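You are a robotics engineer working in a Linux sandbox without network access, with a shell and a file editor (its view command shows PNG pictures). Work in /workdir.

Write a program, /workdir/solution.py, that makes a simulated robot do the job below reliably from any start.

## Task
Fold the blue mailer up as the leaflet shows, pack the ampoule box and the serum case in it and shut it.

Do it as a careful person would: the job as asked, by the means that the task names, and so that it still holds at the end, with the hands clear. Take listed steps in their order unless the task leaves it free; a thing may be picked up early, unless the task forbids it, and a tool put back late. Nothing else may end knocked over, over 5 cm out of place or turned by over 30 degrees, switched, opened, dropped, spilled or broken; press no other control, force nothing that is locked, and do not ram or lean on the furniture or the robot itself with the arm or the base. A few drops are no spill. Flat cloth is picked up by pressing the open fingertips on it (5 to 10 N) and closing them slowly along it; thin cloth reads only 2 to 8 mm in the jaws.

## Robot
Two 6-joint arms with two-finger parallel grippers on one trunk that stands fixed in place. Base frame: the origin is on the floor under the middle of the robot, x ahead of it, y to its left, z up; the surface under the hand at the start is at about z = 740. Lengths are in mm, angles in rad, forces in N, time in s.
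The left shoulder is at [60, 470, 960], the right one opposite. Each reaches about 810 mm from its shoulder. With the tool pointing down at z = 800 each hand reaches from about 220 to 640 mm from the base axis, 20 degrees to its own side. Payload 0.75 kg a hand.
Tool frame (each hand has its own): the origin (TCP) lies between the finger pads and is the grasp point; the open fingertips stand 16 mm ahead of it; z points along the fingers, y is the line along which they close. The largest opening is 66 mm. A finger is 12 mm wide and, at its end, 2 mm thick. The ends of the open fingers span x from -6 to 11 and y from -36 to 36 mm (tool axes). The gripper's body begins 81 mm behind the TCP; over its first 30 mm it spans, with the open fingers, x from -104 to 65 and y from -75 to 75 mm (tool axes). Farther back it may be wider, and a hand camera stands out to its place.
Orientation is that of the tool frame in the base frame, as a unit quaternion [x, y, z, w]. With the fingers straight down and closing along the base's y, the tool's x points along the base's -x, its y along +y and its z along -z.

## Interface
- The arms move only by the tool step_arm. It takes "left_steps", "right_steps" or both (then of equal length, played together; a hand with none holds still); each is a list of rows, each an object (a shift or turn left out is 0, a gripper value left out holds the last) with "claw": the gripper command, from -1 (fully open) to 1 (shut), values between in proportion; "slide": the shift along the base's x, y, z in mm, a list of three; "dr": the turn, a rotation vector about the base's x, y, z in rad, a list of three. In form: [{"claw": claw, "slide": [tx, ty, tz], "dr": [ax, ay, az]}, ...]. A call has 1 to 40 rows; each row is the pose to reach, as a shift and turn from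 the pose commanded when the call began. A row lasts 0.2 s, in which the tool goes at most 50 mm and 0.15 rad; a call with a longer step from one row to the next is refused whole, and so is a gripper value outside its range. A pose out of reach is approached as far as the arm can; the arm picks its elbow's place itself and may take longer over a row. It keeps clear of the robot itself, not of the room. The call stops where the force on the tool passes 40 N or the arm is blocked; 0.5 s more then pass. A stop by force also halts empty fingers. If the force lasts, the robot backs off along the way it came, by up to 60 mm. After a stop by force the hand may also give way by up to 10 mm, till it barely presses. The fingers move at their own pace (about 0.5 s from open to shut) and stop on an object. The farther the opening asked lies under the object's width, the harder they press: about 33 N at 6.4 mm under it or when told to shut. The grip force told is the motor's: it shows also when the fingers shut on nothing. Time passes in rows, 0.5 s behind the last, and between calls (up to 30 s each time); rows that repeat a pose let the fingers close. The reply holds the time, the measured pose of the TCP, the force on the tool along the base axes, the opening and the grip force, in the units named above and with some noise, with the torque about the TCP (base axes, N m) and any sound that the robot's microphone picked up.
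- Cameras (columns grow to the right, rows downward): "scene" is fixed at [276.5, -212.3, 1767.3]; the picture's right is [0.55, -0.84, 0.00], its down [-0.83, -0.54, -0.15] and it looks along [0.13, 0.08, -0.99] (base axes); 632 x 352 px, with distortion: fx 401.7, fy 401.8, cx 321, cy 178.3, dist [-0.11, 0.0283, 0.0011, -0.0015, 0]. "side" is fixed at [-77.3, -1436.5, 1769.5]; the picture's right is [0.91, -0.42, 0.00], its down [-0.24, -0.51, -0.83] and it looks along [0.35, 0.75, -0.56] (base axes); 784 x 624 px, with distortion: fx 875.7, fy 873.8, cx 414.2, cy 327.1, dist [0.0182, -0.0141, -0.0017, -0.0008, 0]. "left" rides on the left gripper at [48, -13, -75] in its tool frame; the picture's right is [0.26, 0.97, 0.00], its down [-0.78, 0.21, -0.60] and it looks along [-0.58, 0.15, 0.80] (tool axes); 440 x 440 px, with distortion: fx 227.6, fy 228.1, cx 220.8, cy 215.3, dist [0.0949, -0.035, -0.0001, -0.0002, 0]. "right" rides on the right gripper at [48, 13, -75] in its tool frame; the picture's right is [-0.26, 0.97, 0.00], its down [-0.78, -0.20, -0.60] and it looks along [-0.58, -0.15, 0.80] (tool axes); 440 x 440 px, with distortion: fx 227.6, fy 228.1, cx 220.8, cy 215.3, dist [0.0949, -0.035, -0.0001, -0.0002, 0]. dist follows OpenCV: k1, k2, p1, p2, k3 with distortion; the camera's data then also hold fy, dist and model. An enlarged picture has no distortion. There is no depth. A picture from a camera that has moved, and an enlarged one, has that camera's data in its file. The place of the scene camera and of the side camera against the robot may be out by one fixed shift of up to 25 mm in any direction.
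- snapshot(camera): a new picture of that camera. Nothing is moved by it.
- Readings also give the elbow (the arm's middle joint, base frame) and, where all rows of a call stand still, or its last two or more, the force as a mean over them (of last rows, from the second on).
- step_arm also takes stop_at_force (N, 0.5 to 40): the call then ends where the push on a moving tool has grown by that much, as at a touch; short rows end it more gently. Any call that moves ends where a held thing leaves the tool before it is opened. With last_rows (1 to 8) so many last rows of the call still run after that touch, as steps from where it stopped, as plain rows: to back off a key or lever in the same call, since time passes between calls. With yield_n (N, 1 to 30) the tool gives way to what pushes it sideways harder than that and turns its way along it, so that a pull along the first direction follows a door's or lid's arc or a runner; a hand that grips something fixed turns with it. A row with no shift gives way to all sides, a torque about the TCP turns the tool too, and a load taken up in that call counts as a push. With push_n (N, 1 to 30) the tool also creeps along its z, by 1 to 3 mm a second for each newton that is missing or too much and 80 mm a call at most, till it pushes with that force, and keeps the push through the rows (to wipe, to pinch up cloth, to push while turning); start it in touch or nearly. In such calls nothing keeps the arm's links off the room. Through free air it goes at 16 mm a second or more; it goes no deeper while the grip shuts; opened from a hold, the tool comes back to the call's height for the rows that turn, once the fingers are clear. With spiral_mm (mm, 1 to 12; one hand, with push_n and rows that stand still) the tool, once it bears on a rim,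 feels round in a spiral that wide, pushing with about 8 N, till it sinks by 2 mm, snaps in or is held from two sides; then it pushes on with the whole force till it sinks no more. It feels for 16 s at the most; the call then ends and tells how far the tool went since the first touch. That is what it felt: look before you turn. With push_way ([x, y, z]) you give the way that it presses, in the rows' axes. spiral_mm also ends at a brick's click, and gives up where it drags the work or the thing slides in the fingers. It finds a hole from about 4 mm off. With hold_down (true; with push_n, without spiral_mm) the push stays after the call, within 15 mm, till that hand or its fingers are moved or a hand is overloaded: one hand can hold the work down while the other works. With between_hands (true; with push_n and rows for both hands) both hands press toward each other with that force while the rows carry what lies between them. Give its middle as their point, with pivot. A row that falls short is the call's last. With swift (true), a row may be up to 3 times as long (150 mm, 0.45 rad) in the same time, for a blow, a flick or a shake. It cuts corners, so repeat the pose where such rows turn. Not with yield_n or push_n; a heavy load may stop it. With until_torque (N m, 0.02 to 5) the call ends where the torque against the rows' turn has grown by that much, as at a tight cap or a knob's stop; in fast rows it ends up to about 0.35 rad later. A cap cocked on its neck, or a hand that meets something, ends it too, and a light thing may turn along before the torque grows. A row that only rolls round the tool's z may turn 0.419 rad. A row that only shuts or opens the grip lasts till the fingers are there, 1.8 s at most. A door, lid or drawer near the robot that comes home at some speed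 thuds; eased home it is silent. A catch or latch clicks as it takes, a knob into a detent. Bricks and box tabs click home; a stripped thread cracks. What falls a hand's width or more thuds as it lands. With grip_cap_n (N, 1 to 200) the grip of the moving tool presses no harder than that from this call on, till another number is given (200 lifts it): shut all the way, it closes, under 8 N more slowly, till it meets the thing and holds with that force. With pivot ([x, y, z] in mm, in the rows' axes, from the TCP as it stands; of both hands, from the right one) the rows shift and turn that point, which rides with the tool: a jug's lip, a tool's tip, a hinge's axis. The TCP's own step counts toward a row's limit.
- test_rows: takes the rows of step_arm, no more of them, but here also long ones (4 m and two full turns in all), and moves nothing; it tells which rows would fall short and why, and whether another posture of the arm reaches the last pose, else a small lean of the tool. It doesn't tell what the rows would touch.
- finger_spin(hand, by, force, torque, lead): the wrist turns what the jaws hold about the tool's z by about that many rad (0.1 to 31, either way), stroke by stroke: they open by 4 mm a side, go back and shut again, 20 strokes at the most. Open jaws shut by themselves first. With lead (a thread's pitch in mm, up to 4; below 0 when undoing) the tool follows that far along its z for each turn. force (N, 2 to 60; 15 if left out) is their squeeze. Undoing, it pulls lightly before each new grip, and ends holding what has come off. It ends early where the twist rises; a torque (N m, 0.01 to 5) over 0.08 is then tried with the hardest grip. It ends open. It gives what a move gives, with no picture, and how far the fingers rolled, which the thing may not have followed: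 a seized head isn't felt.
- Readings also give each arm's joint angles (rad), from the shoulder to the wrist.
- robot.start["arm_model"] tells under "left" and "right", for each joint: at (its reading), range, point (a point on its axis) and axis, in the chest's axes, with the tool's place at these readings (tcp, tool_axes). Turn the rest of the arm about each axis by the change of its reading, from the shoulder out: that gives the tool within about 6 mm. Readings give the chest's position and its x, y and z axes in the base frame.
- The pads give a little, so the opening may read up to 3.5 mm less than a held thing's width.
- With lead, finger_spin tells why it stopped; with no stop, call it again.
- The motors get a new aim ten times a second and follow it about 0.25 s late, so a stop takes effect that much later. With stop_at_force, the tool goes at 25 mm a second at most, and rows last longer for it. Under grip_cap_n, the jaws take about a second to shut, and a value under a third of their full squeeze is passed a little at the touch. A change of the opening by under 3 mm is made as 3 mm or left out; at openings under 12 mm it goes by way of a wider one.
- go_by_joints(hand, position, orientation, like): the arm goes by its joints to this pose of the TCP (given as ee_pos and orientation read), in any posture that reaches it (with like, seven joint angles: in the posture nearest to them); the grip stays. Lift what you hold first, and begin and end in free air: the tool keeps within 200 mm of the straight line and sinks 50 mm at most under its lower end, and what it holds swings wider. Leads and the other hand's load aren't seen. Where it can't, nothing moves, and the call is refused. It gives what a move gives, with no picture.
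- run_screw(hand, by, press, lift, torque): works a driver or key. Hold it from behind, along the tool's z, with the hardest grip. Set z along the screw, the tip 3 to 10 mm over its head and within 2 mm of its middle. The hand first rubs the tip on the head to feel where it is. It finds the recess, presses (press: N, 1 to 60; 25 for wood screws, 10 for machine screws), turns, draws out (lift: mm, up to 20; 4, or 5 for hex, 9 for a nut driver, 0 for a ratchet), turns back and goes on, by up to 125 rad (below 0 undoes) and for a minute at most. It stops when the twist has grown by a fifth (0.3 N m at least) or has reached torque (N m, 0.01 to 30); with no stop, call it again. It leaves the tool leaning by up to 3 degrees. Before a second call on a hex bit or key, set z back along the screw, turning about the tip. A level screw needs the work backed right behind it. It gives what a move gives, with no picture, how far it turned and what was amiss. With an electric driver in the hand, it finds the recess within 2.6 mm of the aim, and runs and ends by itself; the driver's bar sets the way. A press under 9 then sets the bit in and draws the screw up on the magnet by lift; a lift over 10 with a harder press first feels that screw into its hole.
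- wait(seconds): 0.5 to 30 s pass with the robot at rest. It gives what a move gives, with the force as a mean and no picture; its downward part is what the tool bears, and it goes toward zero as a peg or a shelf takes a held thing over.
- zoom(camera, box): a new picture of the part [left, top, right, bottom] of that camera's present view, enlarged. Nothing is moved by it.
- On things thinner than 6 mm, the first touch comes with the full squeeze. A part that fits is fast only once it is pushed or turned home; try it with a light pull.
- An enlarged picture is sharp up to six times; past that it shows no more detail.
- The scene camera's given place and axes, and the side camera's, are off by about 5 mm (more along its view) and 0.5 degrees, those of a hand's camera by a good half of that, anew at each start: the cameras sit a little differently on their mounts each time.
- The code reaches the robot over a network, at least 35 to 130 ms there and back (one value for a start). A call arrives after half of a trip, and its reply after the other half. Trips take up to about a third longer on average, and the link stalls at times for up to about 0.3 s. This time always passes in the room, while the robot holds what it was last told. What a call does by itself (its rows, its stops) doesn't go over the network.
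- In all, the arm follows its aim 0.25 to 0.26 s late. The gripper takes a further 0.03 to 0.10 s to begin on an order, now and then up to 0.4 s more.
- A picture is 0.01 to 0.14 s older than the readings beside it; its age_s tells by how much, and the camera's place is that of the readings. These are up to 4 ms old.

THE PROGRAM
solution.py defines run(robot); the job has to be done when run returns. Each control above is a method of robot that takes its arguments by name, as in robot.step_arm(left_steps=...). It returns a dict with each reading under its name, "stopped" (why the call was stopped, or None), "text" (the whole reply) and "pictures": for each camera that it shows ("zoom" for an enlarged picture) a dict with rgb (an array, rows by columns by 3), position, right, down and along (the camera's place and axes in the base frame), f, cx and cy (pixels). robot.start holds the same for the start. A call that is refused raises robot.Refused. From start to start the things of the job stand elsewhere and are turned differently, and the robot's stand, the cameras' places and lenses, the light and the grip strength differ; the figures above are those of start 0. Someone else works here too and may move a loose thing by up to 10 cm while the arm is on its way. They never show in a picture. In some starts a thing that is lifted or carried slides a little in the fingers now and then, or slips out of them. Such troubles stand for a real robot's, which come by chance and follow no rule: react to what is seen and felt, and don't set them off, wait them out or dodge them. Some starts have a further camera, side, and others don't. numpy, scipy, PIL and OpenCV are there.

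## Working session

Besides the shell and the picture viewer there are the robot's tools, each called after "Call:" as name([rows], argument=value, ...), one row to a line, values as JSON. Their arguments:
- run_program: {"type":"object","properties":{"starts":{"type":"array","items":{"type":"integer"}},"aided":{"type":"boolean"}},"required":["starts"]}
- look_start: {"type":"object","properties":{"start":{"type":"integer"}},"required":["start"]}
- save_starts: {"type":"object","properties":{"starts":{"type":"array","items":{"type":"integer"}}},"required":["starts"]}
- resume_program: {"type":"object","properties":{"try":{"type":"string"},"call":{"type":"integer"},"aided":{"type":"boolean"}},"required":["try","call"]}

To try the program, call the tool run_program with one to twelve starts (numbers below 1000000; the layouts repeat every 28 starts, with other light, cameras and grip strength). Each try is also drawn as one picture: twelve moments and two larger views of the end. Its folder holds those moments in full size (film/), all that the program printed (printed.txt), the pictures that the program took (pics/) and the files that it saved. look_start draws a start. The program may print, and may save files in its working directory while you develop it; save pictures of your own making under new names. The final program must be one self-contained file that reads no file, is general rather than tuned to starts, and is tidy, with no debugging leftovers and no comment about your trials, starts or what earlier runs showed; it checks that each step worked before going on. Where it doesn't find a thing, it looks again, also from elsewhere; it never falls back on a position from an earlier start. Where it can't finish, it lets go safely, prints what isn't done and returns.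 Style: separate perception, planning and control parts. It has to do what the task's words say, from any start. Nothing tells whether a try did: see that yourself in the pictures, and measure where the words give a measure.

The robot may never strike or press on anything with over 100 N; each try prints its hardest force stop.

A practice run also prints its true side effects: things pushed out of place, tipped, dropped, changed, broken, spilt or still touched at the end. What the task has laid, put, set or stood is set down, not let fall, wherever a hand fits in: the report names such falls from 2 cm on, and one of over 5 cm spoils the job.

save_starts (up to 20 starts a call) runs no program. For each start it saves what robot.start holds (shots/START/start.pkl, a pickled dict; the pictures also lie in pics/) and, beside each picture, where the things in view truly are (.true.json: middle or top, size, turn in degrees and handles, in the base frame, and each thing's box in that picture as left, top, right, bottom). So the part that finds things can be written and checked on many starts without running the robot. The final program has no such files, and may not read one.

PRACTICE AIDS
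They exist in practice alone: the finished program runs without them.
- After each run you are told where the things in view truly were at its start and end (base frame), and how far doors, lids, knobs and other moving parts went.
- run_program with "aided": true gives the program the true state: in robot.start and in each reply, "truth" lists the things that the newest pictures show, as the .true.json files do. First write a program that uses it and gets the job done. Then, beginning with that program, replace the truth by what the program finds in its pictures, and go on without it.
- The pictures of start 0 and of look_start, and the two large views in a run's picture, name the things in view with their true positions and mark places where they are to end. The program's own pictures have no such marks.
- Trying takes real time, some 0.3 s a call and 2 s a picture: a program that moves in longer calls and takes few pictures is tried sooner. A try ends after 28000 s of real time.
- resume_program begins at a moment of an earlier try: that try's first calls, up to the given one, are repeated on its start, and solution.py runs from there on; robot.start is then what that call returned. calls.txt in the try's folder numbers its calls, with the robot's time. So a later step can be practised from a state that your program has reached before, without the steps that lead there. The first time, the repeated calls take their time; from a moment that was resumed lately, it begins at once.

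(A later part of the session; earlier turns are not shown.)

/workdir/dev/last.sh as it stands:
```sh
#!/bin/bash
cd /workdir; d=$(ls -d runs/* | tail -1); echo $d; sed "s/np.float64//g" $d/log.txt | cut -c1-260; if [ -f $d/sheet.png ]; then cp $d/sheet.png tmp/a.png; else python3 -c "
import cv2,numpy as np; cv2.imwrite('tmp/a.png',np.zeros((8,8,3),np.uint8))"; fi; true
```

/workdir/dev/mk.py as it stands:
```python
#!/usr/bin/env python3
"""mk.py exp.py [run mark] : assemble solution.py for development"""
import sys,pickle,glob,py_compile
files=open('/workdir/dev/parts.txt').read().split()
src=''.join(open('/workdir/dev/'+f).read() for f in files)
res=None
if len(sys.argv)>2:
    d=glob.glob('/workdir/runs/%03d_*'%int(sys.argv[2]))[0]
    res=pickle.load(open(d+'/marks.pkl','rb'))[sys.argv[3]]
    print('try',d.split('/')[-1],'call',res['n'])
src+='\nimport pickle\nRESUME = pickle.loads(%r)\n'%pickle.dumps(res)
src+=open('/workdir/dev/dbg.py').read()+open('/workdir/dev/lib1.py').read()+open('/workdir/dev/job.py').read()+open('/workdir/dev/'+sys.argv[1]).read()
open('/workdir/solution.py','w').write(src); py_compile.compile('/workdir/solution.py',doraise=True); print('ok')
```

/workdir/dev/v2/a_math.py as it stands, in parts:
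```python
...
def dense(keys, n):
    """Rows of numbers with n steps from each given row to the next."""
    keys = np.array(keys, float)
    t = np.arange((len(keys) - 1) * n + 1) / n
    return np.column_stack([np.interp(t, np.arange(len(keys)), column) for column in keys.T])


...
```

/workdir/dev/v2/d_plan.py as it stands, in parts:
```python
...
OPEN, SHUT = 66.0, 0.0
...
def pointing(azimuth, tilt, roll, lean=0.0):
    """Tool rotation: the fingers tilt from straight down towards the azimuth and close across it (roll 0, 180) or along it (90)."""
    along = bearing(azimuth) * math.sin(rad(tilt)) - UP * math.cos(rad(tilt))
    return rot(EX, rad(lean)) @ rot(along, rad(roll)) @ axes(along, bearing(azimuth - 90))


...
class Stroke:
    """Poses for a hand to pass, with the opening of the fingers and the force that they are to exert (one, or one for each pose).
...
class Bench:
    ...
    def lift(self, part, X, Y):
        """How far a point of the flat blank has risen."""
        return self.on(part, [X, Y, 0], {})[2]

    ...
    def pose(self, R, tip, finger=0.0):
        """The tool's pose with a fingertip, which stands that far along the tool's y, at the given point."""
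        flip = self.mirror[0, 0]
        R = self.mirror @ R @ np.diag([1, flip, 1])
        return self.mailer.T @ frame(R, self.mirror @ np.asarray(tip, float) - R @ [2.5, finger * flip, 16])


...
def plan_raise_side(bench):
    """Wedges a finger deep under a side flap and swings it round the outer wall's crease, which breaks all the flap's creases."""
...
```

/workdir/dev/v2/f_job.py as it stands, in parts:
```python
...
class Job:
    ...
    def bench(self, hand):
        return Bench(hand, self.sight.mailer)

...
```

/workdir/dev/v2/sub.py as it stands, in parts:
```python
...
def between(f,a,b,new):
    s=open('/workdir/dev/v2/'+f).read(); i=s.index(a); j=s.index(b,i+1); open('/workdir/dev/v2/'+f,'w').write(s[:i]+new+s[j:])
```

```bash
cd /workdir/dev/v2; cat z_dev.py mk.py show.py sub.py last.sh dry.py
```

```text
# ---------------------------------------------------------------- development only
import pickle, sys, traceback, time
np.set_printoptions(precision=1, suppress=True, linewidth=200)
TRUTH, MARKS, LOOKS, FRESH = {}, {}, [], {}
def short(n): return ''.join(w[0] for w in n.split()).upper() if ' ' in n else n
def mine(n): return n.replace('blue mailer ', '').replace(' wall top', ' top').replace(' wall', '').replace('lid wing', 'wing').replace(' flap', '')
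class Spy:
    def __init__(self, robot):
        self._r = robot; self.start = robot.start; self.Refused = robot.Refused; self.n = RESUME['n'] if RESUME else 0; self.t = 0
    def __getattr__(self, name):
        def call(**k):
            self.n += 1
            r = getattr(self._r, name)(**k); self.t = r.get('time', self.t)
            for t in r.get('truth', []): TRUTH[mine(t['name'])] = FRESH[mine(t['name'])] = t
            if r.get('stopped'): print('   STOPPED call', self.n, r['stopped'][:110], r['left_wrist_force'], r['right_wrist_force'], [f.name for f in traceback.extract_stack()[-7:-3]])
            for l in r.get('text', '').split('\n'):
                if l.startswith('heard'): print('   call', self.n, l[:80])
            return r
        return call
def told(job, names=()):
    m = job.sight.mailer; t = FRESH.get('blue mailer'); s = 'at %.0f %.0f %.0f' % (*m.T[:2, 3], heading(m.T))
    if t: s += ' err %.1f %.1f %.1f' % (*(m.T[:2, 3] - t['centre'][:2]), heading(m.T) - t['yaw']) + (' TILT %d' % t['tilt'] if t['tilt'] else '')
    tr = {n: t['now'] for n, t in FRESH.items() if 'now' in t}; A = dict(m.angles)
    for h in HANDS:
        A[h + ' inner'] += A.pop(h + ' top')
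        if h + ' inner' in tr: tr[h + ' inner'] += TRUTH.get(h + ' top', {}).get('now', 0)
    names = list(names) + [n.replace('outer', 'inner') for n in names if 'outer' in n]
    for n in A:
        if n in names or (n in tr and abs(tr[n] - A[n]) > 5): s += ' %s%s=%.0f/%s' % ('' if n in names else '*', short(n), A[n], '%.0f' % tr[n] if n in tr else '?')
    return s
_follow = Sight.follow
def follow(self, views, guess, doubts, whole):
    t0 = time.process_time(); fit = _follow(self, views, guess, doubts, whole); self.last = (fit, len(views), time.process_time() - t0)
    LOOKS.append(dict(n=SPY.n, views=[(v.name, cv2.imencode('.png', v.cam.rgb)[1], v.cam.T, v.cam.K, v.cam.dist, v.joints) for v in views], guess=(guess.T, guess.angles), doubts=[list(w[0])[0] for w in doubts],
                      truth=dict(FRESH), old=dict(TRUTH), sight=(self.grey, self.offset, self.mount), fit=(fit.mailer.T, fit.mailer.angles)))
    return fit
Sight.follow = follow
_look = Job.look
def look(self, hand, parts=(), *a, **k):
    FRESH.clear()
    try: _look(self, hand, parts, *a, **k)
    finally:
        names = [self.bench(hand).name(p) for p in parts]; fit, n, cpu = self.sight.last
        print(' %d look %s v%d sh %.2f%s' % (SPY.n, hand[0], n, fit.share(), ''.join(' %.2f~%.1f' % (fit.share(carried_by([k])), fit.error[k]) for k in names)), told(self, names))
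Job.look = look
def wrap_log(cls, name, text):
    f = getattr(cls, name)
    def g(self, *a, **k):
        print(' %d' % SPY.n, text(self, *a)); return f(self, *a, **k)
    setattr(cls, name, g)
wrap_log(Job, 'work', lambda s, h, p, o, *a: '> %s %s %s' % (h, p.__name__[5:], a or ''))
wrap_log(Job, 'press', lambda s, h, hold, T: '> %s holds %s' % (h, hold))
wrap_log(Job, 'withdraw', lambda s: 'WITHDRAW ' + getattr(s, 'trouble', '')[:90])
wrap_log(Job, 'check_grip', lambda s, h: 'grip %.1f' % s.rig.opening(h))
_block = Sight.block
def block(self, views, name, near, *a):
    b = _block(self, views, name, near, *a); t = TRUTH.get(name)
    LOOKS.append(dict(n=SPY.n, views=[(v.name, cv2.imencode('.png', v.cam.rgb)[1], v.cam.T, v.cam.K, v.cam.dist, v.joints) for v in views], guess=(self.mailer.T, self.mailer.angles), block=(name, near), old=dict(TRUTH), sight=(self.grey, self.offset, self.mount)))
    print(' %d  %s' % (SPY.n, name), None if b is None else '%s %.0f' % (b.T[:3, 3], heading(b.T)), t and ('true', t['centre'], t['yaw'], t['tilt']))
    return b
Sight.block = block
def mark(job, index):
    rig, S = job.rig, job.sight; rig.wait(0.5)
    MARKS[index] = dict(n=SPY.n, index=index, state=pickle.dumps(({k: v for k, v in rig.__dict__.items() if k in ('cmd', 'aim', 'bias', 'way', 'cap')}, (S.grey, S.offset, S.mount), S.mailer and (S.mailer.T, S.mailer.angles),
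                                                                  {k: v for k, v in job.__dict__.items() if k not in ('rig', 'sight')})))
    pickle.dump(MARKS, open('marks.pkl', 'wb'))
_stages = Job.stages
def stages(job):
    first = 0
    if RESUME:
        r, (job.sight.grey, job.sight.offset, job.sight.mount), m, j = pickle.loads(RESUME['state']); job.rig.__dict__.update(r); job.__dict__.update(j); job.sight.mailer = Mailer(*m); first = RESUME['index']
    def wrapped(i, name, f):
        def g():
            if i > first: mark(job, i)
            print('== %d %s (call %d, t %.0f)' % (i, name, SPY.n, SPY.t)); sys.stdout.flush(); f()
        return name, g
    return [wrapped(i, n, f) for i, (n, f) in enumerate(_stages(job)) if first <= i <= LAST]
Job.stages = stages
FILM = []
def film(rgb, tag):
    im = cv2.resize(np.ascontiguousarray(rgb[:, :, ::-1]), (int(300 * rgb.shape[1] / rgb.shape[0]), 300), interpolation=cv2.INTER_AREA)
    x = max(0, (im.shape[1] - 380) // 2); im = np.ascontiguousarray(im[:, x:x + 380]); im = np.pad(im, ((0, 0), (0, 380 - im.shape[1]), (0, 0)))
    cv2.putText(im, tag, (5, 20), 0, 0.6, (0, 255, 255), 2); FILM.append(im); ims = FILM[-16:]; ims = ims + [0 * im] * (-len(ims) % 4)
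    cv2.imwrite('sheet.png', np.vstack([np.hstack(ims[i:i + 4]) for i in range(0, len(ims), 4)]))
def peek(rig, hand, tag, cam='side', w=130):
    M = rig.sight.mailer.T; FRESH.clear()
    try: c = rig.snapshot(cam)
    except Exception: cam = 'scene'; c = rig.snapshot(cam)
    p = rig.pose(hand)[:3, 3]; z = rig.robot.zoom(camera=cam, box=c.box_round(np.array([p + c.T[:3, 0] * w * a * 1.25 + c.T[:3, 1] * w * b for a in (-1, 1) for b in (-1, 1)]), c.T))
    film(z['pictures']['zoom']['rgb'], tag); rig.robot.snapshot(camera=hand); rig.robot.snapshot(camera='scene'); t = FRESH.get('blue mailer')
    print('   peek', tag, 'tcp', apply(inv(M), p), 'off', M[:3, :3].T @ (p - rig.target(hand)[:3, 3]), 'F', M[:3, :3].T @ rig.now[hand + '_wrist_force'], 'op', rig.opening(hand), t and (t['centre'], t['yaw'], t['tilt']),
          ' '.join('%s=%d' % (short(n), t['now']) for n, t in sorted(FRESH.items()) if 'now' in t and any(k in n for k in PEEK['parts'])))
_perform = Rig.perform
def perform(self, hand, strokes):
    for s in strokes:
        if not hasattr(s, 'peek'): _perform(self, hand, [s]); continue
        rows = self.stroke_rows(hand, s)
        for i in range(0, len(rows), PEEK['every']):
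            try: self.play({hand: rows[i:i + PEEK['every']]}, s.cap)
            finally: peek(self, hand, '%s %d' % (s.peek, i), PEEK.get('cam', 'side'), PEEK.get('w', 130))
        if s.settle: self.settle(hand, 0.7)
Rig.perform = perform
def peeking(name, which):
    f = globals()[name]
    def g(*a):
        plan = f(*a); flat = plan if isinstance(plan, list) else plan[0] + plan[1]
        for i in which: flat[i].peek = i
        return plan
    g.__name__ = name; globals()[name] = g
for _n, _w in PEEK.get('plans', {}).items(): peeking(_n, _w)
if PEEK.get('once'):
    def _att(self, count):
        self.trouble = 'once'; yield from range(min(count, PEEK['once'])); raise Failed('once')
    Job.attempts = _att
_run = run
def run(robot):
    global SPY
    SPY = Spy(robot); f = open('log.txt', 'w'); old = sys.stdout; sys.stdout = f
    try: _run(SPY)
    except Exception: traceback.print_exc(file=f)
    finally:
        print('end call', SPY.n, 't %.0f cpu %.0f' % (SPY.t, time.process_time())); sys.stdout = old; f.close(); pickle.dump(LOOKS, open('looks.pkl', 'wb'))
        print(''.join(open('log.txt').readlines()[-4:])[-300:])
#!/usr/bin/env python3
"""mk.py final | mk.py [last stage] [run stage] : assemble solution.py"""
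import os,sys,pickle,glob,py_compile
D='/workdir/dev/v2/'
src=''.join(open(D+f).read() for f in ('a_math.py','b_model.py','c_see.py','d_plan.py','e_control.py','f_job.py'))
if sys.argv[1:2]!=['final']:
    res=None
    if len(sys.argv)>2:
        d=glob.glob('/workdir/runs/%03d_*'%int(sys.argv[2]))[0]; res=pickle.load(open(d+'/marks.pkl','rb'))[int(sys.argv[3])]
        print('try',d.split('/')[-1],'call',res['n'])
    src+='\nimport pickle\nRESUME = pickle.loads(%r)\nLAST = %d\n'%(pickle.dumps(res),int(sys.argv[1]) if len(sys.argv)>1 else 99)+'PEEK = %s\n'%os.environ.get('PEEK','{}')+open(D+'z_dev.py').read()
open('/workdir/solution.py','w').write(src); py_compile.compile('/workdir/solution.py',doraise=True); print('ok')
"""show.py run call [call..] : the logged views of the looks nearest to those calls, with the fitted model's borders"""
import pickle,glob,sys
exec(''.join(open('/workdir/dev/v2/'+f).read() for f in ('a_math.py','b_model.py','c_see.py')))
def load(run): return pickle.load(open(glob.glob('/workdir/runs/%03d_*'%int(run))[0]+'/looks.pkl','rb'))
def rebuild(L):
    S=Sight(); S.grey,S.offset,S.mount=L['sight']; S.mailer=Mailer(*L['guess']); V=[]
    for name,png,T,K,dist,j in L['views']:
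        c=Camera.__new__(Camera); c.rgb,c.T,c.K,c.dist=cv2.imdecode(png,1),T,K,dist; c.size=np.array(c.rgb.shape[1::-1]); V.append(View(name,c,S.grey[name],j))
    return S,V
if __name__=='__main__':
    LL=load(sys.argv[1]); ims=[]
    for n in map(int,sys.argv[2:]):
        L=min(LL[::-1],key=lambda L:abs(L['n']-n)); S,V=rebuild(L)
        for v in V:
            im=np.ascontiguousarray(v.rgb.clip(0,255).astype(np.uint8)[:,:,::-1]); k=440/im.shape[0]; im=cv2.resize(im,None,fx=k,fy=k,interpolation=cv2.INTER_AREA)
            if 'fit' in L:
                for p in v.borders(Mailer(*L['fit']),S.eye(v))[2][::2]: cv2.circle(im,tuple(int(x) for x in np.round(p*k)),1,(0,0,255),-1)
            x=max(0,(im.shape[1]-480)//2); im=im[:,x:x+480]; im=np.pad(im,((0,0),(0,480-im.shape[1]),(0,0))); cv2.putText(im,str(L['n']),(5,20),0,.6,(0,255,255),2); ims.append(im)
    W=3 if len(ims)>4 else 2; ims+=[0*ims[0]]*(-len(ims)%W)
    cv2.imwrite('/workdir/tmp/a.png',np.vstack([np.hstack(ims[i:i+W]) for i in range(0,len(ims),W)]))
def sub(f,a,b):
    s=open('/workdir/dev/v2/'+f).read(); assert s.count(a)==1,(f,s.count(a),a); open('/workdir/dev/v2/'+f,'w').write(s.replace(a,b))
def between(f,a,b,new):
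    s=open('/workdir/dev/v2/'+f).read(); i=s.index(a); j=s.index(b,i+1); open('/workdir/dev/v2/'+f,'w').write(s[:i]+new+s[j:])
#!/bin/bash
# last.sh [n-th newest] [tail lines]
cd /workdir; d=$(ls -d runs/* | tail -${1:-1} | head -1); echo $d; sed "s/np.float64//g" $d/log.txt | cut -c1-230 | tail -${2:-200}; [ -f $d/sheet.png ] && cp $d/sheet.png tmp/a.png; true
"""kinematic dry run of the real program: reach, routes, clearances"""
import pickle, json, glob, sys, time, traceback
exec(''.join(open('/workdir/dev/v2/'+f).read() for f in ('a_math.py','b_model.py','c_see.py','d_plan.py','e_control.py','f_job.py')))
np.set_printoptions(precision=1, suppress=True, linewidth=200)
Rig.SAG=Rig.SAG*0; Rig.FRICTION=Rig.FRICTION*0; Rig.STIFFNESS=Rig.STIFFNESS*1e4
def where(): return '/'.join(f.name for f in traceback.extract_stack() if f.filename=='<string>' and f.name not in ('run','<lambda>','play','swing','perform','fold','act','work','approach'))
class Fake:
    Refused=KeyError
    def __init__(s,n):
        s.start=pickle.load(open(f'/workdir/shots/{n}/start.pkl','rb')); s.now=dict(s.start); s.calls=s.rows=s.pics=0; s.T={}; s.said=set()
        s.truth={}
        for f in glob.glob(f'/workdir/shots/{n}/pics/*.true.json'):
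            d=json.load(open(f))
            for t in (d if isinstance(d,list) else d.get('things',d)): s.truth[t['name']]=t
    def put(s,h,T):
        s.T[h]=T; q=posture(h,T); s.now=dict(s.now); s.now[h+'_ee_pos']=T[:3,3]; s.now[h+'_orientation']=Rot.from_matrix(T[:3,:3]).as_quat(); s.now[h+'_joint angles']=np.insert(q,2,0); return q
    def go_by_joints(s,hand,position,orientation,like): s.put(hand,frame(Rot.from_quat(orientation).as_matrix(),position)); return s.now
    def wait(s,seconds): return s.now
    def snapshot(s,camera): return s.start
    def step_arm(s,left_steps=None,right_steps=None,**k):
        s.calls+=1; S={h:v for h,v in (('left',left_steps),('right',right_steps)) if v}; T0=dict(s.T); n=len(next(iter(S.values()))); assert 0<n<=40; s.rows+=n
        w=dict(q4=9,limit=9,reach=999,hands=999,low=999,stand=999,jump=0)
        for i in range(n):
            for h,v in S.items():
                T=frame(spin(v[i]['dr'])@T0[h][:3,:3],T0[h][:3,3]+v[i]['slide']); d=gap(T,s.T[h]); assert d[0]<50 and d[1]<.15
                q0=np.delete(s.now[h+'_joint angles'],2); q=s.put(h,T)
                if 'claw' in v[i]:
                    op=33*(1-v[i]['claw']); s.now[h+'_opening']=op if not('pick' in where() and op<48) else 50
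                w['jump']=min(w['jump'],-np.abs(q-q0).max()); w['q4']=min(w['q4'],q[4]); w['limit']=min(w['limit'],ARMS[h].margin(q)); w['reach']=min(w['reach'],606-np.linalg.norm(ARMS[h].links(q)[1]-ARMS[h].shoulder))
                P=hull(T,s.now[h+'_opening']); w['low']=min(w['low'],apply(T,PALM)[:,2].min()-740); w['stand']=min(w['stand'],np.maximum(P[:,0]-185,P[:,2]-835).min())
            if i%3==0 or i==n-1: w['hands']=min(w['hands'],cKDTree(hull(s.T['left'],s.now['left_opening'])).query(hull(s.T['right'],s.now['right_opening']),distance_upper_bound=60)[0].min())
        bad=['%s %.2f'%(k,w[k]) for k,lim in dict(q4=.25,limit=.1,reach=10,hands=30,low=12,stand=12,jump=-.3).items() if w[k]<lim]
        if bad: s.say('%s %s'%(list(S),bad))
        return s.now
    def say(s,t):
        m='   %s: %s'%(where(),t)
        if m not in s.said and (not BRIEF or 'make_room' in m or 'pack' in m or '!' in m): print(m); s.said.add(m)
_route=Room.route
def route(self,a,b,op):
    p=_route(self,a,b,op); f=self.shortfall(np.vstack([a,p]),op)
    if f>0: R.say('route %s short %.0f'%(self.hand,f))
    return p
Room.route=route
def survey(self):
    for h in HANDS: self.rig.anchor(h)
    t=R.truth['blue mailer']; self.sight.mailer=Mailer(lying(*t['centre'][:2],740,t['yaw']))
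    for h in HANDS: survey_postures(h,self.sight.mailer)
    self.blocks={n:Block(lying(*R.truth[n]['centre'],R.truth[n]['yaw']),GOODS[n]) for n in GOODS}
def look(self,hand,parts=()):
    b=self.bench(hand); V=list(self.rig.room(hand).vantages(self.sight.mailer.middle([b.name(p) for p in parts] or ['base']))); R.pics+=2
    if len(V)<3: R.say('%s only %d vantages %s'%('!' if not V else '',len(V),parts))
    for T in V[:1]: self.rig.travel(hand,T,OPEN)
def find(self,name):
    for h,T in list(lookouts(HANDS if name=='ampoule box' else HANDS[::-1]))[:1]: self.rig.travel(h,T,OPEN)
    self.last=name; return self.blocks[name]
_sd=Job.set_down
def set_down(self,hand,place,height):
    _sd(self,hand,place,height); self.blocks[self.last]=Block(shifted(place,UP*9),GOODS[self.last]); R.say('carried '+self.last) if height<90 and BRIEF else 0
_work=Job.work
def work(self,hand,planner,outcome,*a):
    _work(self,hand,planner,outcome,*a)
    if planner is plan_shove: self.blocks['ampoule box']=Block(self.sight.mailer.T@lying(-44,4,12,90),GOODS['ampoule box'])
_withdraw=Job.withdraw
def withdraw(self):
    if 'guarded' in where(): R.say('! '+self.trouble); traceback.print_exc(limit=-3) if not BRIEF else 0
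    _withdraw(self)
Job.survey,Job.look,Job.find,Job.set_down,Job.work,Job.withdraw=survey,look,find,set_down,work,withdraw
Job.check_unmoved=lambda s:None; Job.inspect=lambda s,h,n,near:s.blocks[n]
starts=[int(a) for a in sys.argv[1:]]
for k,n in enumerate(starts):
    BRIEF=k>0; R=Fake(n); t=time.time(); print('start',n)
    if BRIEF:
        _st=getattr(Job,'_st',None) or Job.stages; Job._st=_st; Job.stages=lambda s:_st(s)[:2]+_st(s)[10:11]*0
    run(R); print('  calls',R.calls,'rows',R.rows,'pics',R.pics,'cpu %.0f'%(time.time()-t))
```

```bash
cd /workdir/dev; grep -n "^def \|^class " job.py | head -60; grep -n -A32 "def roll_a" job.py; ls /workdir/runs | tail -5; nproc
```

```text
4:def other(h): return HANDS[h == 'left']
5:class Bench:
24:def observe(rig, tag='', slack=5, shot=None):
27:def press(rig, h, X, Y, azs, tilts, F=15, op=66, roll=180, z=3.5, inward=0.0):
38:def pin_base(rig, h, X=30, op=44, F=15):
44:def pry(rig, h, E, n, r, top, flip, names):
60:def carry(rig, h, A, B):
70:def s_clear(rig):
73:def s_inner(rig):
78:def s_wing(rig):
89:def s_front(rig):
105:def s_back(rig):
112:def R_of(az, tilt, roll):
114:def fit(rig, loose, tag='', slack=3, shot=None, cams=('scene',)):
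117:def ear_path(B, wall, a, top=152):
124:def fold_ears(rig, h):
134:def chamfer(wall, w, e):
136:def gpose(B, Pb, Pf):
141:def cinch(rig, h, F=12, top=92, e1=100):
154:class Side:
167:def roll_a(rig, h, Y=-18):
178:def roll_b(rig, h):
189:def wall_top(rig, h, F=18):
191:def item_grip(c, yaw, lean=14):
194:def pack(rig, h, t, X, nudge_to=None):
205:def shove(rig, x0, x1):
209:def seat(rig, h, F=20):
214:def lid_at(B, name, p, **ang):
217:def fold_tuck(rig, h, top=112):
224:def brace(rig, h, F=17):
226:def break_wing(rig, h):
233:def fold_wing(rig, h, tight=0):
242:def leave_wing(rig, h, P):
245:def shut(rig, h, r=32, t1=122, X=20):
266:def twist_wing(rig, h, top=104, tilt=10):
277:def press_lid(rig, h, F, T, X=0, Y=-42):
167:def roll_a(rig, h, Y=-18):
168-    s = Side(rig, h); c = s.c; B = s.B; shot = (-SIDE[h] * 100, 0, 50, 130)
169-    def P(a, b, t, out=0, up=0):
170-        tip = chain(c, a, b, 48, 1.5 + max(0, 12 * math.sin(rad(90 - t - a - b)))) + [out, Y, up]; tip[2] = max(tip[2], 2)
171-        return B.pose(rot(UP, rad(-5)) @ orient(XAXIS, -t), tip, 33)
172-    goto(rig, h, P(0, 8, 52, 40, 60), claw=-1); rig.move(h, P(0, 8, 52, 25, 10), 15); rig.learn(h)
173-    rig.move(h, [P(0, 8, 52, 18), P(0, 8, 52)], 5)
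174-    for keys in ([(0, 8, 52), (10, 22, 52), (20, 32, 52), (35, 50, 52)], [(35, 50, 52), (55, 62, 52), (75, 75, 52), (90, 90, 52), (91, 100, 51)]):
175-        B.run([P(*k) for k in dense(keys, 5)]); see(rig, 'A %d %d' % keys[-1][:2], shot[:3], 110); rep(rig, h, '', -33 * SIDE[h])
176-    rig.move(h, [P(90, 90, 52, 0, 10), P(70, 70, 52, 10, 10), P(50, 50, 52, 25, 10), P(40, 40, 52, 70, 10)], 15); fit(rig, {'back': 8, 'front': 8}, 'rest', shot=shot)
177-
178-def roll_b(rig, h):
179-    s = Side(rig, h); B = s.Bp; shot = lambda t: see(rig, t, (-SIDE[h] * 90, 0, 45), 90)
180-    goto(rig, h, shifted(B(52, 55, 8), s.B.vec([110, -20, 30])))
181-    rig.move(h, [shifted(B(52, 55, 8, n=25), UP * 20), B(52, 55, 8, n=12)], 15, claw=-1); rig.learn(h)
182-    rig.move(h, [B(*k) for k in dense([(52, 55, 8), (60, 65, 8), (75, 80, 8), (90, 100, 8), (90, 120, 5), (90, 140, 0)])], 15); shot('B140')
183-    O = [36, 32, 28, 24, 20, 16, 12, 8, 4, 0, 0, 0]
184-    s.B.run([B(90, 140, 0, o) for o in (60, 52, 45, 40)] + [s.pose([96, 0, 28], 0, max(o, 9) / 2, 14) for o in O], claw=[claw(o) for o in [60, 52, 45, 40] + O], push=-UP * 2); state(rig, 'squeezed')
185-    for z, F in ((26, 8), (24, 14), (22, 20)):
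186-        s.B.run([s.pose([96, 0, z], 0, 4.5, 14)] * 3, push=-UP * F); print('   grip', rig.now[h + '_finger_force'], rig.now[h + '_opening']); state(rig)
187-    rig.move(h, s.pose([96, 0, 26], 0, 4, 14), claw=claw(30), hold=3)
188-    rig.move(h, s.pose([96, 0, 85], 0, 4, 14), 20); shot('rolled')
189-def wall_top(rig, h, F=18):
190-    return press(rig, h, 87, -20, (-10,), (30, 24), F=F, op=36, z=66)
191-def item_grip(c, yaw, lean=14):
192-    R = rot(UP, rad(yaw)) @ rot(XAXIS, rad(lean)) @ orient(XAXIS, 0)
193-    return frame(R, np.array(c) - R @ [2.5, 0, 16] - UP * 4)
194-def pack(rig, h, t, X, nudge_to=None):
195-    M = rig.sight.mailer.T; yaw = deg(math.atan2(M[1, 0], M[0, 0])); B = Bench(rig, h)
196-    b = item_grip(apply(M, [X, 4, 12]), yaw)
197-    a = max((item_grip([*t['centre'][:2], 749], t['yaw'] + s) for s in (90, -90)), key=lambda T: min(1, ease(h, [T, shifted(T, UP * 110)], NEAR)))
198-    goto(rig, h, shifted(a, UP * 70), claw=-1); rig.move(h, shifted(a, UP * 25), 15); rig.learn(h); rig.move(h, a, 10)
199-    rig.move(h, a, claw=claw(46), hold=4); op = rig.now[h + '_opening']; print('   grip', op, rig.now[h + '_finger_force'])
055_start1
056_start1
057_start1
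058_start1
059_start1
2
```

```bash
cd /workdir/dev/v2; ./last.sh 1 40; python3 show.py 59 350 374 393
```

```text
runs/059_start1
== 7 rolling the right wall (call 332, t 0)
 335 > right holds floor middle
 342 look l v2 sh 0.89 0.92~0.9 0.94~0.4 at 369 -51 -89 err 1.1 4.3 0.4 front=55/54 back=48/46
 342 > left cinch 
 354 look r v2 sh 0.95 0.97~0.7 0.95~0.3 at 372 -52 -89 err 3.5 2.8 0.2 front=86/87 back=88/88
 357 look r v2 sh 0.93 0.83~0.7 at 370 -50 -89 err 2.0 4.5 0.1 RO=-0/? RI=13/13
 357 > right raise_side 
 374 look r v4 sh 0.14 0.15~3.0 at 370 -50 -89 err -1.0 -36.5 3.1 *front=87/70 *back=87/62 *LFE=101/122 *LW=-1/13 *RFE=72/80 *RBE=71/80 RO=48/51 RI=52/38
 374 WITHDRAW the mailer is not clearly seen
 380 > right holds floor middle
 393 look l v3 sh 0.11 0.09~2.2 0.03~1.0 at 370 -50 -89 err 2.0 -33.5 5.1 front=87/62 back=87/55 *LFE=101/72 *LBE=103/76 *RBE=71/80 *RI=52/16
 393 WITHDRAW the mailer is not clearly seen
 400 > right holds floor middle
 413 look l v3 sh 0.14 0.09~1.5 0.18~0.4 at 370 -50 -89 err 3.0 -29.5 4.1 front=87/62 back=87/55 *LFE=101/72 *LBE=103/76 *RBE=71/80 *RO=48/40 *RI=52/16
 413 WITHDRAW the mailer is not clearly seen
 420 > right holds floor middle
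 433 look l v3 sh 0.14 0.09~1.5 0.19~0.4 at 370 -50 -89 err 4.0 -30.5 4.1 front=87/62 back=87/55 *LFE=101/72 *LBE=103/76 *RBE=71/79 *RO=48/38 *RI=52/16
 433 WITHDRAW the mailer is not clearly seen
 440 > right holds floor middle
 453 look l v3 sh 0.11 0.05~2.3 0.04~1.2 at 370 -50 -89 err 4.0 -29.5 4.1 front=87/62 back=87/55 *LFE=101/72 *LBE=103/76 *RBE=71/79 *RO=48/38 *RI=52/16
 453 WITHDRAW the mailer is not clearly seen
 460 > right holds floor middle
 473 look l v3 sh 0.14 0.09~1.4 0.21~0.4 at 370 -50 -89 err 4.0 -28.5 4.1 front=87/62 back=87/55 *LFE=101/72 *LBE=103/76 *RBE=71/79 *RO=48/38 *RI=52/16
 473 WITHDRAW the mailer is not clearly seen
 480 > right holds floor middle
 493 look l v3 sh 0.14 0.09~1.5 0.18~0.5 at 370 -50 -89 err 4.0 -29.5 4.1 front=87/62 back=87/55 *LFE=101/72 *LBE=103/76 *RBE=71/79 *RO=48/38 *RI=52/16
 493 WITHDRAW the mailer is not clearly seen
Stopped while rolling the right wall: the mailer is not clearly seen.
Not done: rolling the right wall; rolling the left wall; packing the ampoule box; packing the serum case; folding the lid's flaps; shutting the lid.
 500 WITHDRAW the mailer is not clearly seen
end call 502 t 1115 cpu 78
```

```bash
cd /workdir/dev; sed -n 145,166p job.py
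```

```text
        Pb = chamfer('back', w, eb) + UP * dz; d = Pf - chamfer('back', w1, eb); d[2] = Pf[2] + lift + dz - Pb[2]
        return gpose(B, Pb, Pb + unit(d) * 71)[0]
    goto(rig, h, shifted(one(wb, 11, 45), B.vec([30, 0, 0])), claw=-1); rig.move(h, one(wb, 11, 10), 15); rig.learn(h)
    B.run([one(wb, 11, dz) for dz in (5, 0, 0, 0)], push=np.outer([0, 1, 3, 4], -UP)); yield 'hook'
    B.run([one(w, 11) for w in np.linspace(wb, w1, 8)], push=-UP * 4); yield 'drag'
    B.run([one(w1, l) for l in (7, 3, 0, -1, -1)], push=np.outer([4, 4, 5, 6, 7], -UP)); yield 'both'
    t = np.linspace(0, 1, 9)[1:]
    G = [gpose(B, chamfer('back', w1 + (top - w1) * k, eb + (e1 - eb) * k), chamfer('front', wf + (top - wf) * k, ef + (e1 - ef) * k)) for k in t]
    B.run([g[0] for g in G], claw=[claw(g[1]) for g in G], push=np.outer(7 + (F - 7) * t, -UP)); yield 'cinched'
class Side:
    def __init__(self, rig, h, flip=1):
        self.B, self.rig, self.h, self.flip = Bench(rig, h), rig, h, flip
        self.c = Crease(rig, [93.2, 0, 1.5], [1, 0, 0], 1)
    def pose(self, tip, tilt, side, lean=0):
        return self.B.pose(rot(XAXIS, rad(lean)) @ orient(XAXIS * self.flip, -tilt * self.flip), tip, side * self.flip)
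    def A(self, a, b, tilt, lean, out=0):
        c = self.c
        return self.pose((chain(c, a, b, 60.5) + c.radial(270 - tilt) * 12 if a + b < 115 else chain(c, a, b, 48)) + XAXIS * out, tilt, 33, lean)
    def Bp(self, a, b, t, op=66, n=2.5, lean=14):
        return self.pose(chain(self.c, a, b, 45, n), t, -op / 2, lean)
    def now(self):
        return self.B.angle('outer'), self.B.angle('inner') + self.B.angle('top')
```

View /workdir/tmp/a.png

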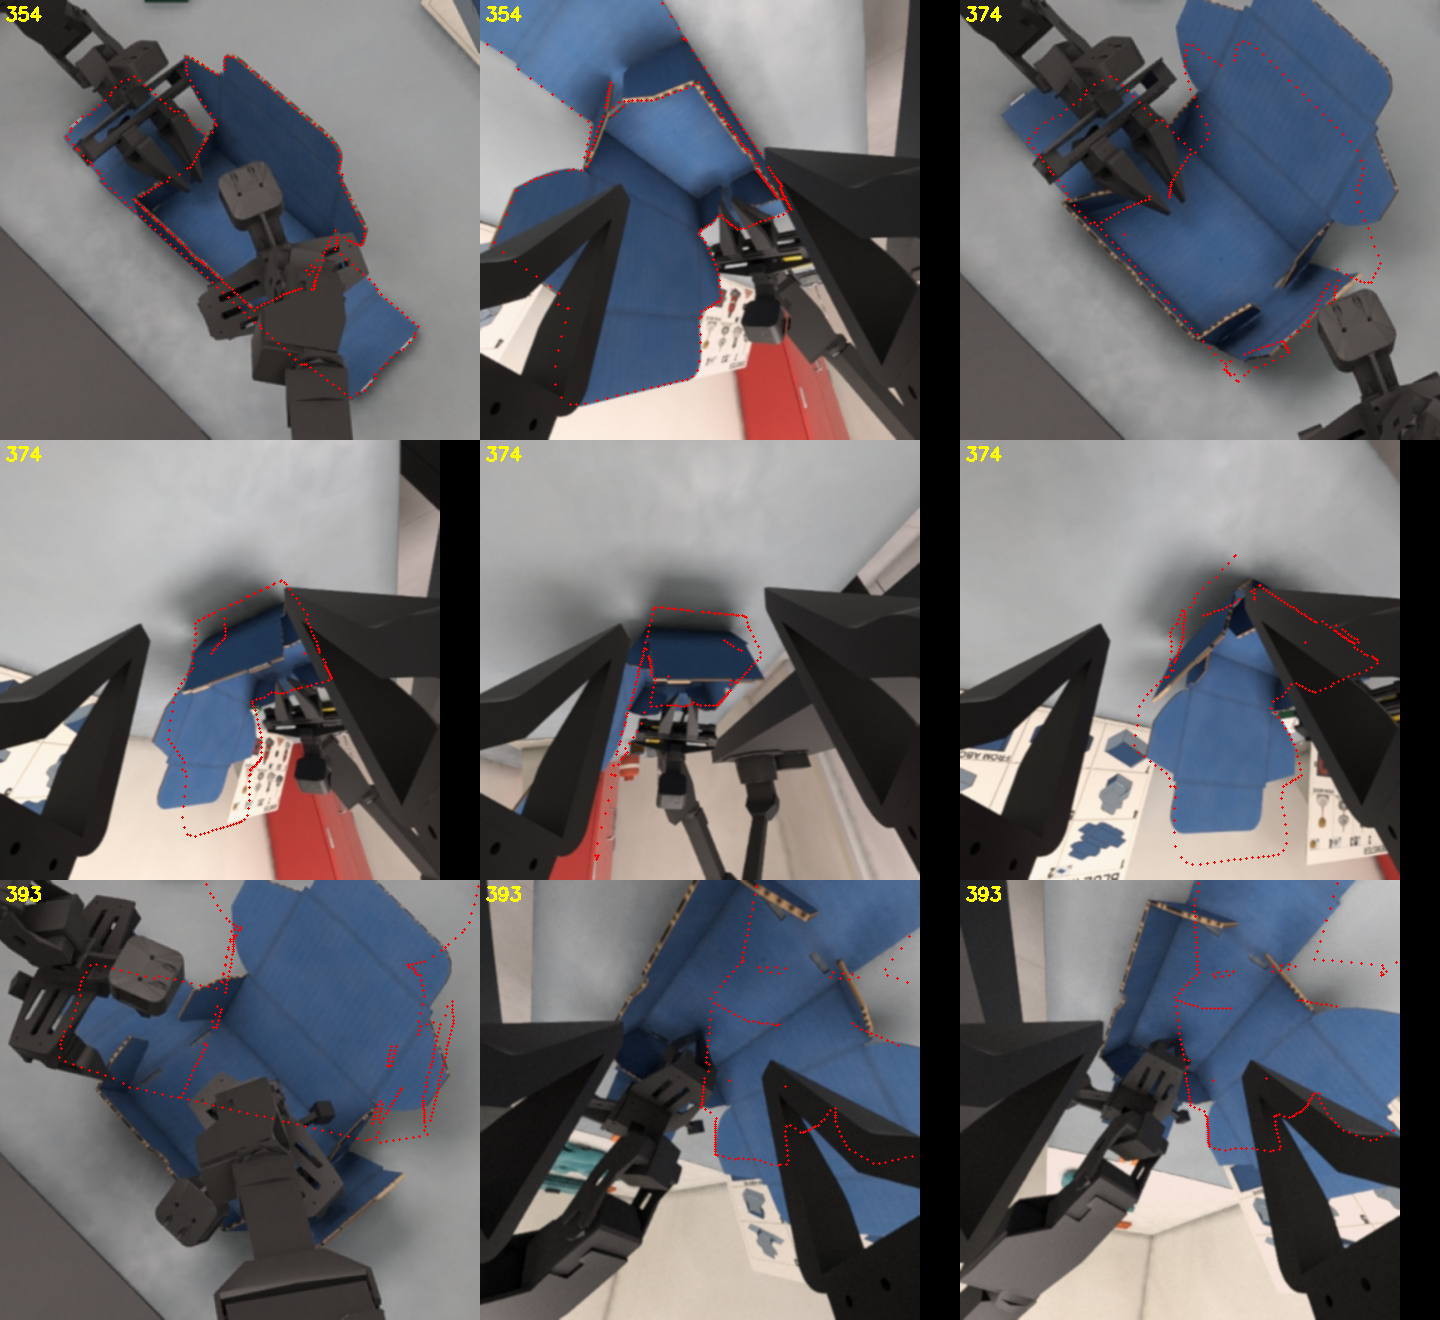

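```bash
cd /workdir/dev/v2; ./last.sh 2 40; echo; grep -h "^ *A \|rest\|tip" /workdir/runs/048*/log.txt /workdir/runs/047*/log.txt /workdir/runs/046*/log.txt 2>/dev/null | cut -c1-260 | head -30
```

```text
runs/058_start1
== 7 rolling the right wall (call 332, t 0)
 335 > right holds floor middle
 342 look l v2 sh 0.89 0.92~0.9 0.94~0.4 at 369 -50 -89 err 1.3 3.7 0.4 front=55/54 back=48/46
 342 > left cinch 
 354 look r v2 sh 0.94 0.96~0.7 0.94~0.3 at 372 -52 -89 err 3.9 2.5 0.2 front=88/89 back=83/82
 357 look r v2 sh 0.94 0.84~0.7 at 370 -50 -89 err 2.3 3.7 0.1 RO=-0/? RI=13/13
 357 > right raise_side 
   peek 2 0 tcp [216.9 -14.9  38.1] off [6.1 4.9 0.2] F [ 5.7 -5.3  4.1] op 65.0 ([368.0, -54.0, 741.0], -89.0, 0) RI=4 RO=0 RT=8
   peek 2 5 tcp [208.7 -14.1  37.5] off [ 6.9  5.7 -0.4] F [ 5.4 -2.9  3.8] op 64.8 ([368.0, -54.0, 741.0], -89.0, 0) RI=4 RO=0 RT=8
   peek 3 0 tcp [198.  -19.7  65.1] off [ 1.3  0.1 -1.4] F [-0.3  6.7 -7.3] op 65.8 ([368.0, -54.0, 742.0], -89.0, 0) RI=7 RO=6 RT=13
   peek 3 5 tcp [184.4 -19.3  91.7] off [ 2.   0.5 -2.8] F [ 1.8 -1.8 -8.1] op 66.0 ([369.0, -54.0, 743.0], -89.0, 1) RI=12 RO=13 RT=21
   peek 3 10 tcp [156.8 -18.5 118.8] off [ 4.6  1.4 -3.2] F [ 3.5 -0.9 -5.7] op 66.0 ([369.0, -54.0, 744.0], -89.0, 2) RI=17 RO=22 RT=38
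   peek 3 15 tcp [111.1 -19.6 136. ] off [ 1.7  0.3 -1. ] F [ 4.1 -5.2  1.8] op 65.8 ([369.0, -54.0, 741.0], -89.0, 0) RI=3
   peek 3 20 tcp [ 68.  -19.6 128.7] off [ 2.4  0.2 -2.7] F [ 4.7 -6.1  3.6] op 65.8 ([369.0, -54.0, 741.0], -89.0, 0) 
   peek 3 25 tcp [ 38.4 -19.5 108. ] off [ 1.8  0.3 -2. ] F [ 5.6 -4.9  3.3] op 65.8 ([369.0, -54.0, 741.0], -89.0, 0) 
   peek 3 30 tcp [ 32.2 -18.6  94.8] off [ 1.1  1.2 -2.1] F [ 6.1 -4.9  3.2] op 65.8 ([369.0, -54.0, 741.0], -89.0, 0) RO=4
   peek 3 35 tcp [ 32.1 -18.3  92.1] off [ 1.1  1.5 -2.9] F [ 4.2 -3.3  3.5] op 65.8 ([369.0, -54.0, 741.0], -89.0, 0) RO=4
 415 look r v2 sh 0.91 0.85~0.8 at 371 -50 -89 err 1.8 4.1 0.1 RO=6/? RI=31/34
 415 > right raise_side 
   peek 2 0 tcp [215.4 -15.6  37.9] off [4.6 4.2 0.1] F [16.  -8.2 18.1] op 65.0 ([369.0, -54.0, 741.0], -89.0, 0) RI=3 RO=4 RT=29
   peek 2 5 tcp [207.5 -15.2  37.4] off [ 5.7  4.6 -0.4] F [16.  -8.7 18.1] op 65.0 ([369.0, -54.0, 741.0], -89.0, 0) RI=3 RO=4 RT=29
   peek 3 0 tcp [196.2 -20.6  65.3] off [-0.5 -0.8 -1.2] F [-0.4  6.  -7.4] op 65.8 ([369.0, -54.0, 741.0], -89.0, 0) RI=3 RO=4 RT=29
   peek 3 5 tcp [183.  -18.4  93.7] off [ 0.7  1.4 -0.8] F [ 1.6 -1.6 -6. ] op 65.8 ([369.0, -54.0, 742.0], -89.0, 0) RI=6 RO=12 RT=35
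   peek 3 10 tcp [152.4 -18.1 120. ] off [ 0.3  1.7 -2. ] F [ 2.8 -0.9 -6.1] op 65.8 ([369.0, -54.0, 742.0], -89.0, 0) RI=11 RO=19 RT=56
   peek 3 15 tcp [109.4 -19.7 134.9] off [-0.   0.1 -2. ] F [ 3.6 -6.   3. ] op 65.8 ([369.0, -54.0, 741.0], -89.0, 0) RI=4
   peek 3 20 tcp [ 66.5 -19.  129.2] off [ 0.8  0.8 -2.2] F [ 4.7 -4.   3.4] op 65.8 ([369.0, -54.0, 741.0], -89.0, 0) 
   peek 3 25 tcp [ 37.9 -19.6 106.9] off [ 1.4  0.3 -3.2] F [ 5.8 -4.9  3.7] op 65.8 ([369.0, -54.0, 741.0], -89.0, 0) 
   peek 3 30 tcp [ 31.8 -19.5  94.8] off [ 0.7  0.3 -2.1] F [ 4.9 -4.6  3.6] op 65.8 ([369.0, -54.0, 741.0], -89.0, 0) RO=5
   peek 3 35 tcp [ 30.8 -19.6  92. ] off [-0.2  0.1 -2.9] F [ 4.9 -4.6  2.7] op 65.8 ([369.0, -54.0, 741.0], -89.0, 0) RO=5
Stopped while rolling the right wall: once.
Not done: rolling the right wall.
 469 WITHDRAW once
end call 475 t 871 cpu 10

  sq r tip [83.3 -0.8 29. ] aim [88.6 -1.1 25.9] F [-10.7   5.8   0.3] q -0.31 0.66 -2.04 op 8.5  
  dn r tip [83.9 -1.6 28.4] aim [92.  -4.4 17.6] F [-5.   0.8 13.1] q -0.30 0.66 -2.04 op 8.8  
  dn r tip [84.  -1.7 25.8] aim [95.5 -7.7  9.5] F [-1.6 -0.3 18.7] q -0.30 0.65 -2.03 op 8.5  
  dn r tip [83.7 -1.8 25.1] aim [ 99.1 -11.1   1.4] F [-5.8  2.7 26.2] q -0.30 0.65 -2.03 op 8.5  heard: click, click
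  top r tip [87.6 -0.5 67. ] aim [89.5 -2.6 60.5] F [-1.3  0.1 10.4] q -0.27 0.76 -2.08 op 0.0  
  top r tip [86.8 -0.9 66.4] aim [93.2 -6.3 52.9] F [-4.4  4.7 16.2] q -0.27 0.77 -2.08 op 0.0  
  top r tip [87.4 -1.1 66. ] aim [ 97.5 -10.7  44.4] F [-7.5  8.8 21.6] q -0.26 0.77 -2.08 op 0.0  
  top r tip [87.3 -1.  65.4] aim [100.8 -14.   38.1] F [-9.8 10.3 26.5] q -0.26 0.77 -2.08 op 0.0  
  sq r tip [64.1 -0.1 26.9] aim [65. -0. 27.] F [-1.5 -0.2  4.4] q -0.30 0.68 -2.03 op 32.5  
  sq r tip [70.6 -1.2 25.4] aim [73.  0. 27.] F [-10.    5.6  -4.2] q -0.31 0.67 -2.03 op 25.0  
  sq r tip [76.3 -1.8 25.6] aim [80.  0. 27.] F [-11.5   5.5  -0.3] q -0.31 0.66 -2.04 op 18.2  
  sq r tip [82.  -0.5 26.9] aim [82.  -0.5 26.9] F [-9.5  5.2 -0.9] q -0.31 0.65 -2.04 op 11.8 stopped in row 3 (right hand): the held thing left the tool; the commanded pose is now the measured one stopped in row 3 (right hand): the held thing left the tool; 
  sq r tip [87.6 -0.3 30.3] aim [90. -0. 27.] F [-6.6  4.4 -6.1] q -0.31 0.66 -2.04 op 8.8  
  dn r tip [89.8 -0.8 27.3] aim [92.8 -2.7 18.8] F [-2.1  0.9  3.2] q -0.31 0.65 -2.03 op 8.8  
  dn r tip [89.8 -0.8 26.4] aim [95.7 -5.5 10.6] F [-0.5 -2.1 13.2] q -0.31 0.65 -2.03 op 8.8  
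  dn r tip [89.6 -0.2 22.8] aim [98.7 -8.3  2.6] F [-3.   1.3 15.9] q -0.31 0.64 -2.03 op 9.0  
   r tip [155.2 -11.9  89.3] aim [152.4 -12.   90.1] F [ 3.5 -0.4 -5.4] q 1.46 0.80 2.40 op 66.0  
   r tip [ 64.9 -10.8  93.6] aim [ 65.7 -12.   92.1] F [ 4.8 -4.9  4.3] q 1.39 0.61 2.69 op 65.8  
   r tip [ 37.6 -10.5  54.4] aim [ 39.5 -12.   53.1] F [ 5.6 -5.2  4.2] q 1.42 0.53 2.69 op 65.8  
[rest] t=532 ([382.0, -57.0, 741.0], -90.0, 0) BW=83 FW=89 LBE=101 LFE=102 LIW=3 LWT=5 RIW=17 RLW=14 RWT=35
  B r tip [111.7   0.9  41.1] aim [112.9   1.4  40.1] F [ 7.3 -5.1  3.7] q -0.22 0.60 -2.12 op 66.0  
  B r tip [120.1   0.2  32.9] aim [122.1   0.   32.1] F [ 5.8 -4.8  4. ] q -0.30 0.67 -2.04 op 66.0  
  sq r tip [62.8 -0.4 26.1] aim [63.5  0.  27. ] F [-1.1 -0.6  4.1] q -0.30 0.68 -2.03 op 32.5  
  sq r tip [69.7 -0.1 23.9] aim [71.5 -0.  24. ] F [-4.6  1.5  3.5] q -0.31 0.67 -2.03 op 24.0  
  sq r tip [73.6  0.  23.8] aim [78.5  0.  22. ] F [-9.5  3.6  4.2] q -0.31 0.65 -2.03 op 19.5  
  sq r tip [79.3  0.1 23.9] aim [83.5  0.  21. ] F [-9.2  4.8 -0.7] q -0.31 0.65 -2.03 op 13.5  
  sq r tip [83.1 -0.5 23.3] aim [87.5 -0.  20. ] F [-10.4   4.9  -0.8] q -0.32 0.64 -2.03 op 8.5  
  sq r tip [85.3  0.  24.1] aim [92.5  0.  20. ] F [-13.3   6.6  -1.8] q -0.32 0.63 -2.03 op 8.5  
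```

```bash
cd /workdir/dev/v2; cat > /tmp/e.py <<'EOF'
import sys; sys.path.insert(0,'/workdir/dev/v2')
from sub import *
between('d_plan.py','def plan_raise_side','def plan_roll_side','''def plan_raise_side(bench):
    """Wedges a finger deep under a side flap and raises the outer wall; then the finger goes up the flap and bends it inward."""
    def at(X, Z, tilt=52):
        return bench.pose(pointing(175, tilt, 90), [X, -18, Z], 33)

    low = np.clip(bench.lift('inner', 221.6, 0) / 2, 3.5, 7)
    raising = [at(93.2 + 86 * math.cos(angle), 1.5 + 86 * math.sin(angle)) for angle in np.radians(np.linspace(8, 95, 22))]
    bending = [at(*key) for key in dense([(86, 87, 52), (79, 98, 52), (67, 97, 52), (55, 89, 50), (47, 77, 47), (44, 65, 45)], 3)[1:]]
    return [Stroke(at(255, 70), OPEN), Stroke(at(236, low + 8), pace=15, settle=True), Stroke([at(228, low), at(205, low), at(181, 9)], pace=5),
            Stroke(raising + bending), Stroke([at(46, 85, 47), at(85, 112), at(150, 120), at(220, 110)], pace=15)]


''')
EOF
python3 /tmp/e.py; python3 dry.py 1 | tail -20; PEEK="dict(plans={'plan_raise_side':[3],'plan_roll_side':[2,3]},every=5,parts=['right outer','right top','right inner','left front ear','left back ear'],once=3)" ./mk.py 7 57 7
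```

```text
start 1
   fold_front: ['right'] ['stand 11.34']
   fold_front: ['right'] ['stand 11.00']
   fold_front: ['right'] ['stand 12.00']
   fold_front: ['right'] ['stand 7.52']
   fold_front: ['right'] ['hands 26.11']
   fold_front: ['right'] ['hands 27.78']
   fold_front: ['right'] ['stand 10.34']
   fold_front: ['right'] ['hands 29.64']
   fold_front: ['right'] ['hands 29.84']
   roll_side/hold/cinch: ['left'] ['hands 26.46']
   roll_side/hold/cinch: ['left'] ['hands 27.50']
   roll_side/hold/cinch: ['left'] ['hands 29.37']
   roll_side/guarded: ! the left hand cannot reach where it has to
Stopped while rolling the left wall: the left hand cannot reach where it has to.
Not done: rolling the left wall; packing the ampoule box; packing the serum case; folding the lid's flaps; shutting the lid.
  calls 302 rows 3241 pics 76 cpu 6
try 057_start1 call 331
okTraceback (most recent call last):
  File "<string>", line 1626, in work
  File "<string>", line 1387, in approach
  File "<string>", line 788, in posture
Unreachable: the left hand cannot reach where it has to
Traceback (most recent call last):
  File "<string>", line 1626, in work
  File "<string>", line 1387, in approach
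  File "<string>", line 788, in posture
Unreachable: the left hand cannot reach where it has to
Traceback (most recent call last):
  File "<string>", line 1626, in work
  File "<string>", line 1387, in approach
  File "<string>", line 788, in posture
Unreachable: the left hand cannot reach where it has to
Traceback (most recent call last):
  File "<string>", line 1626, in work
  File "<string>", line 1387, in approach
  File "<string>", line 788, in posture
Unreachable: the left hand cannot reach where it has to
Traceback (most recent call last):
  File "<string>", line 1626, in work
  File "<string>", line 1387, in approach
  File "<string>", line 788, in posture
Unreachable: the left hand cannot reach where it has to
Traceback (most recent call last):
  File "<string>", line 1626, in work
  File "<string>", line 1387, in approach
  File "<string>", line 788, in posture
Unreachable: the left hand cannot reach where it has to
Traceback (most recent call last):
  File "<string>", line 1626, in work
  File "<string>", line 1387, in approach
  File "<string>", line 788, in posture
Unreachable: the left hand cannot reach where it has to
```

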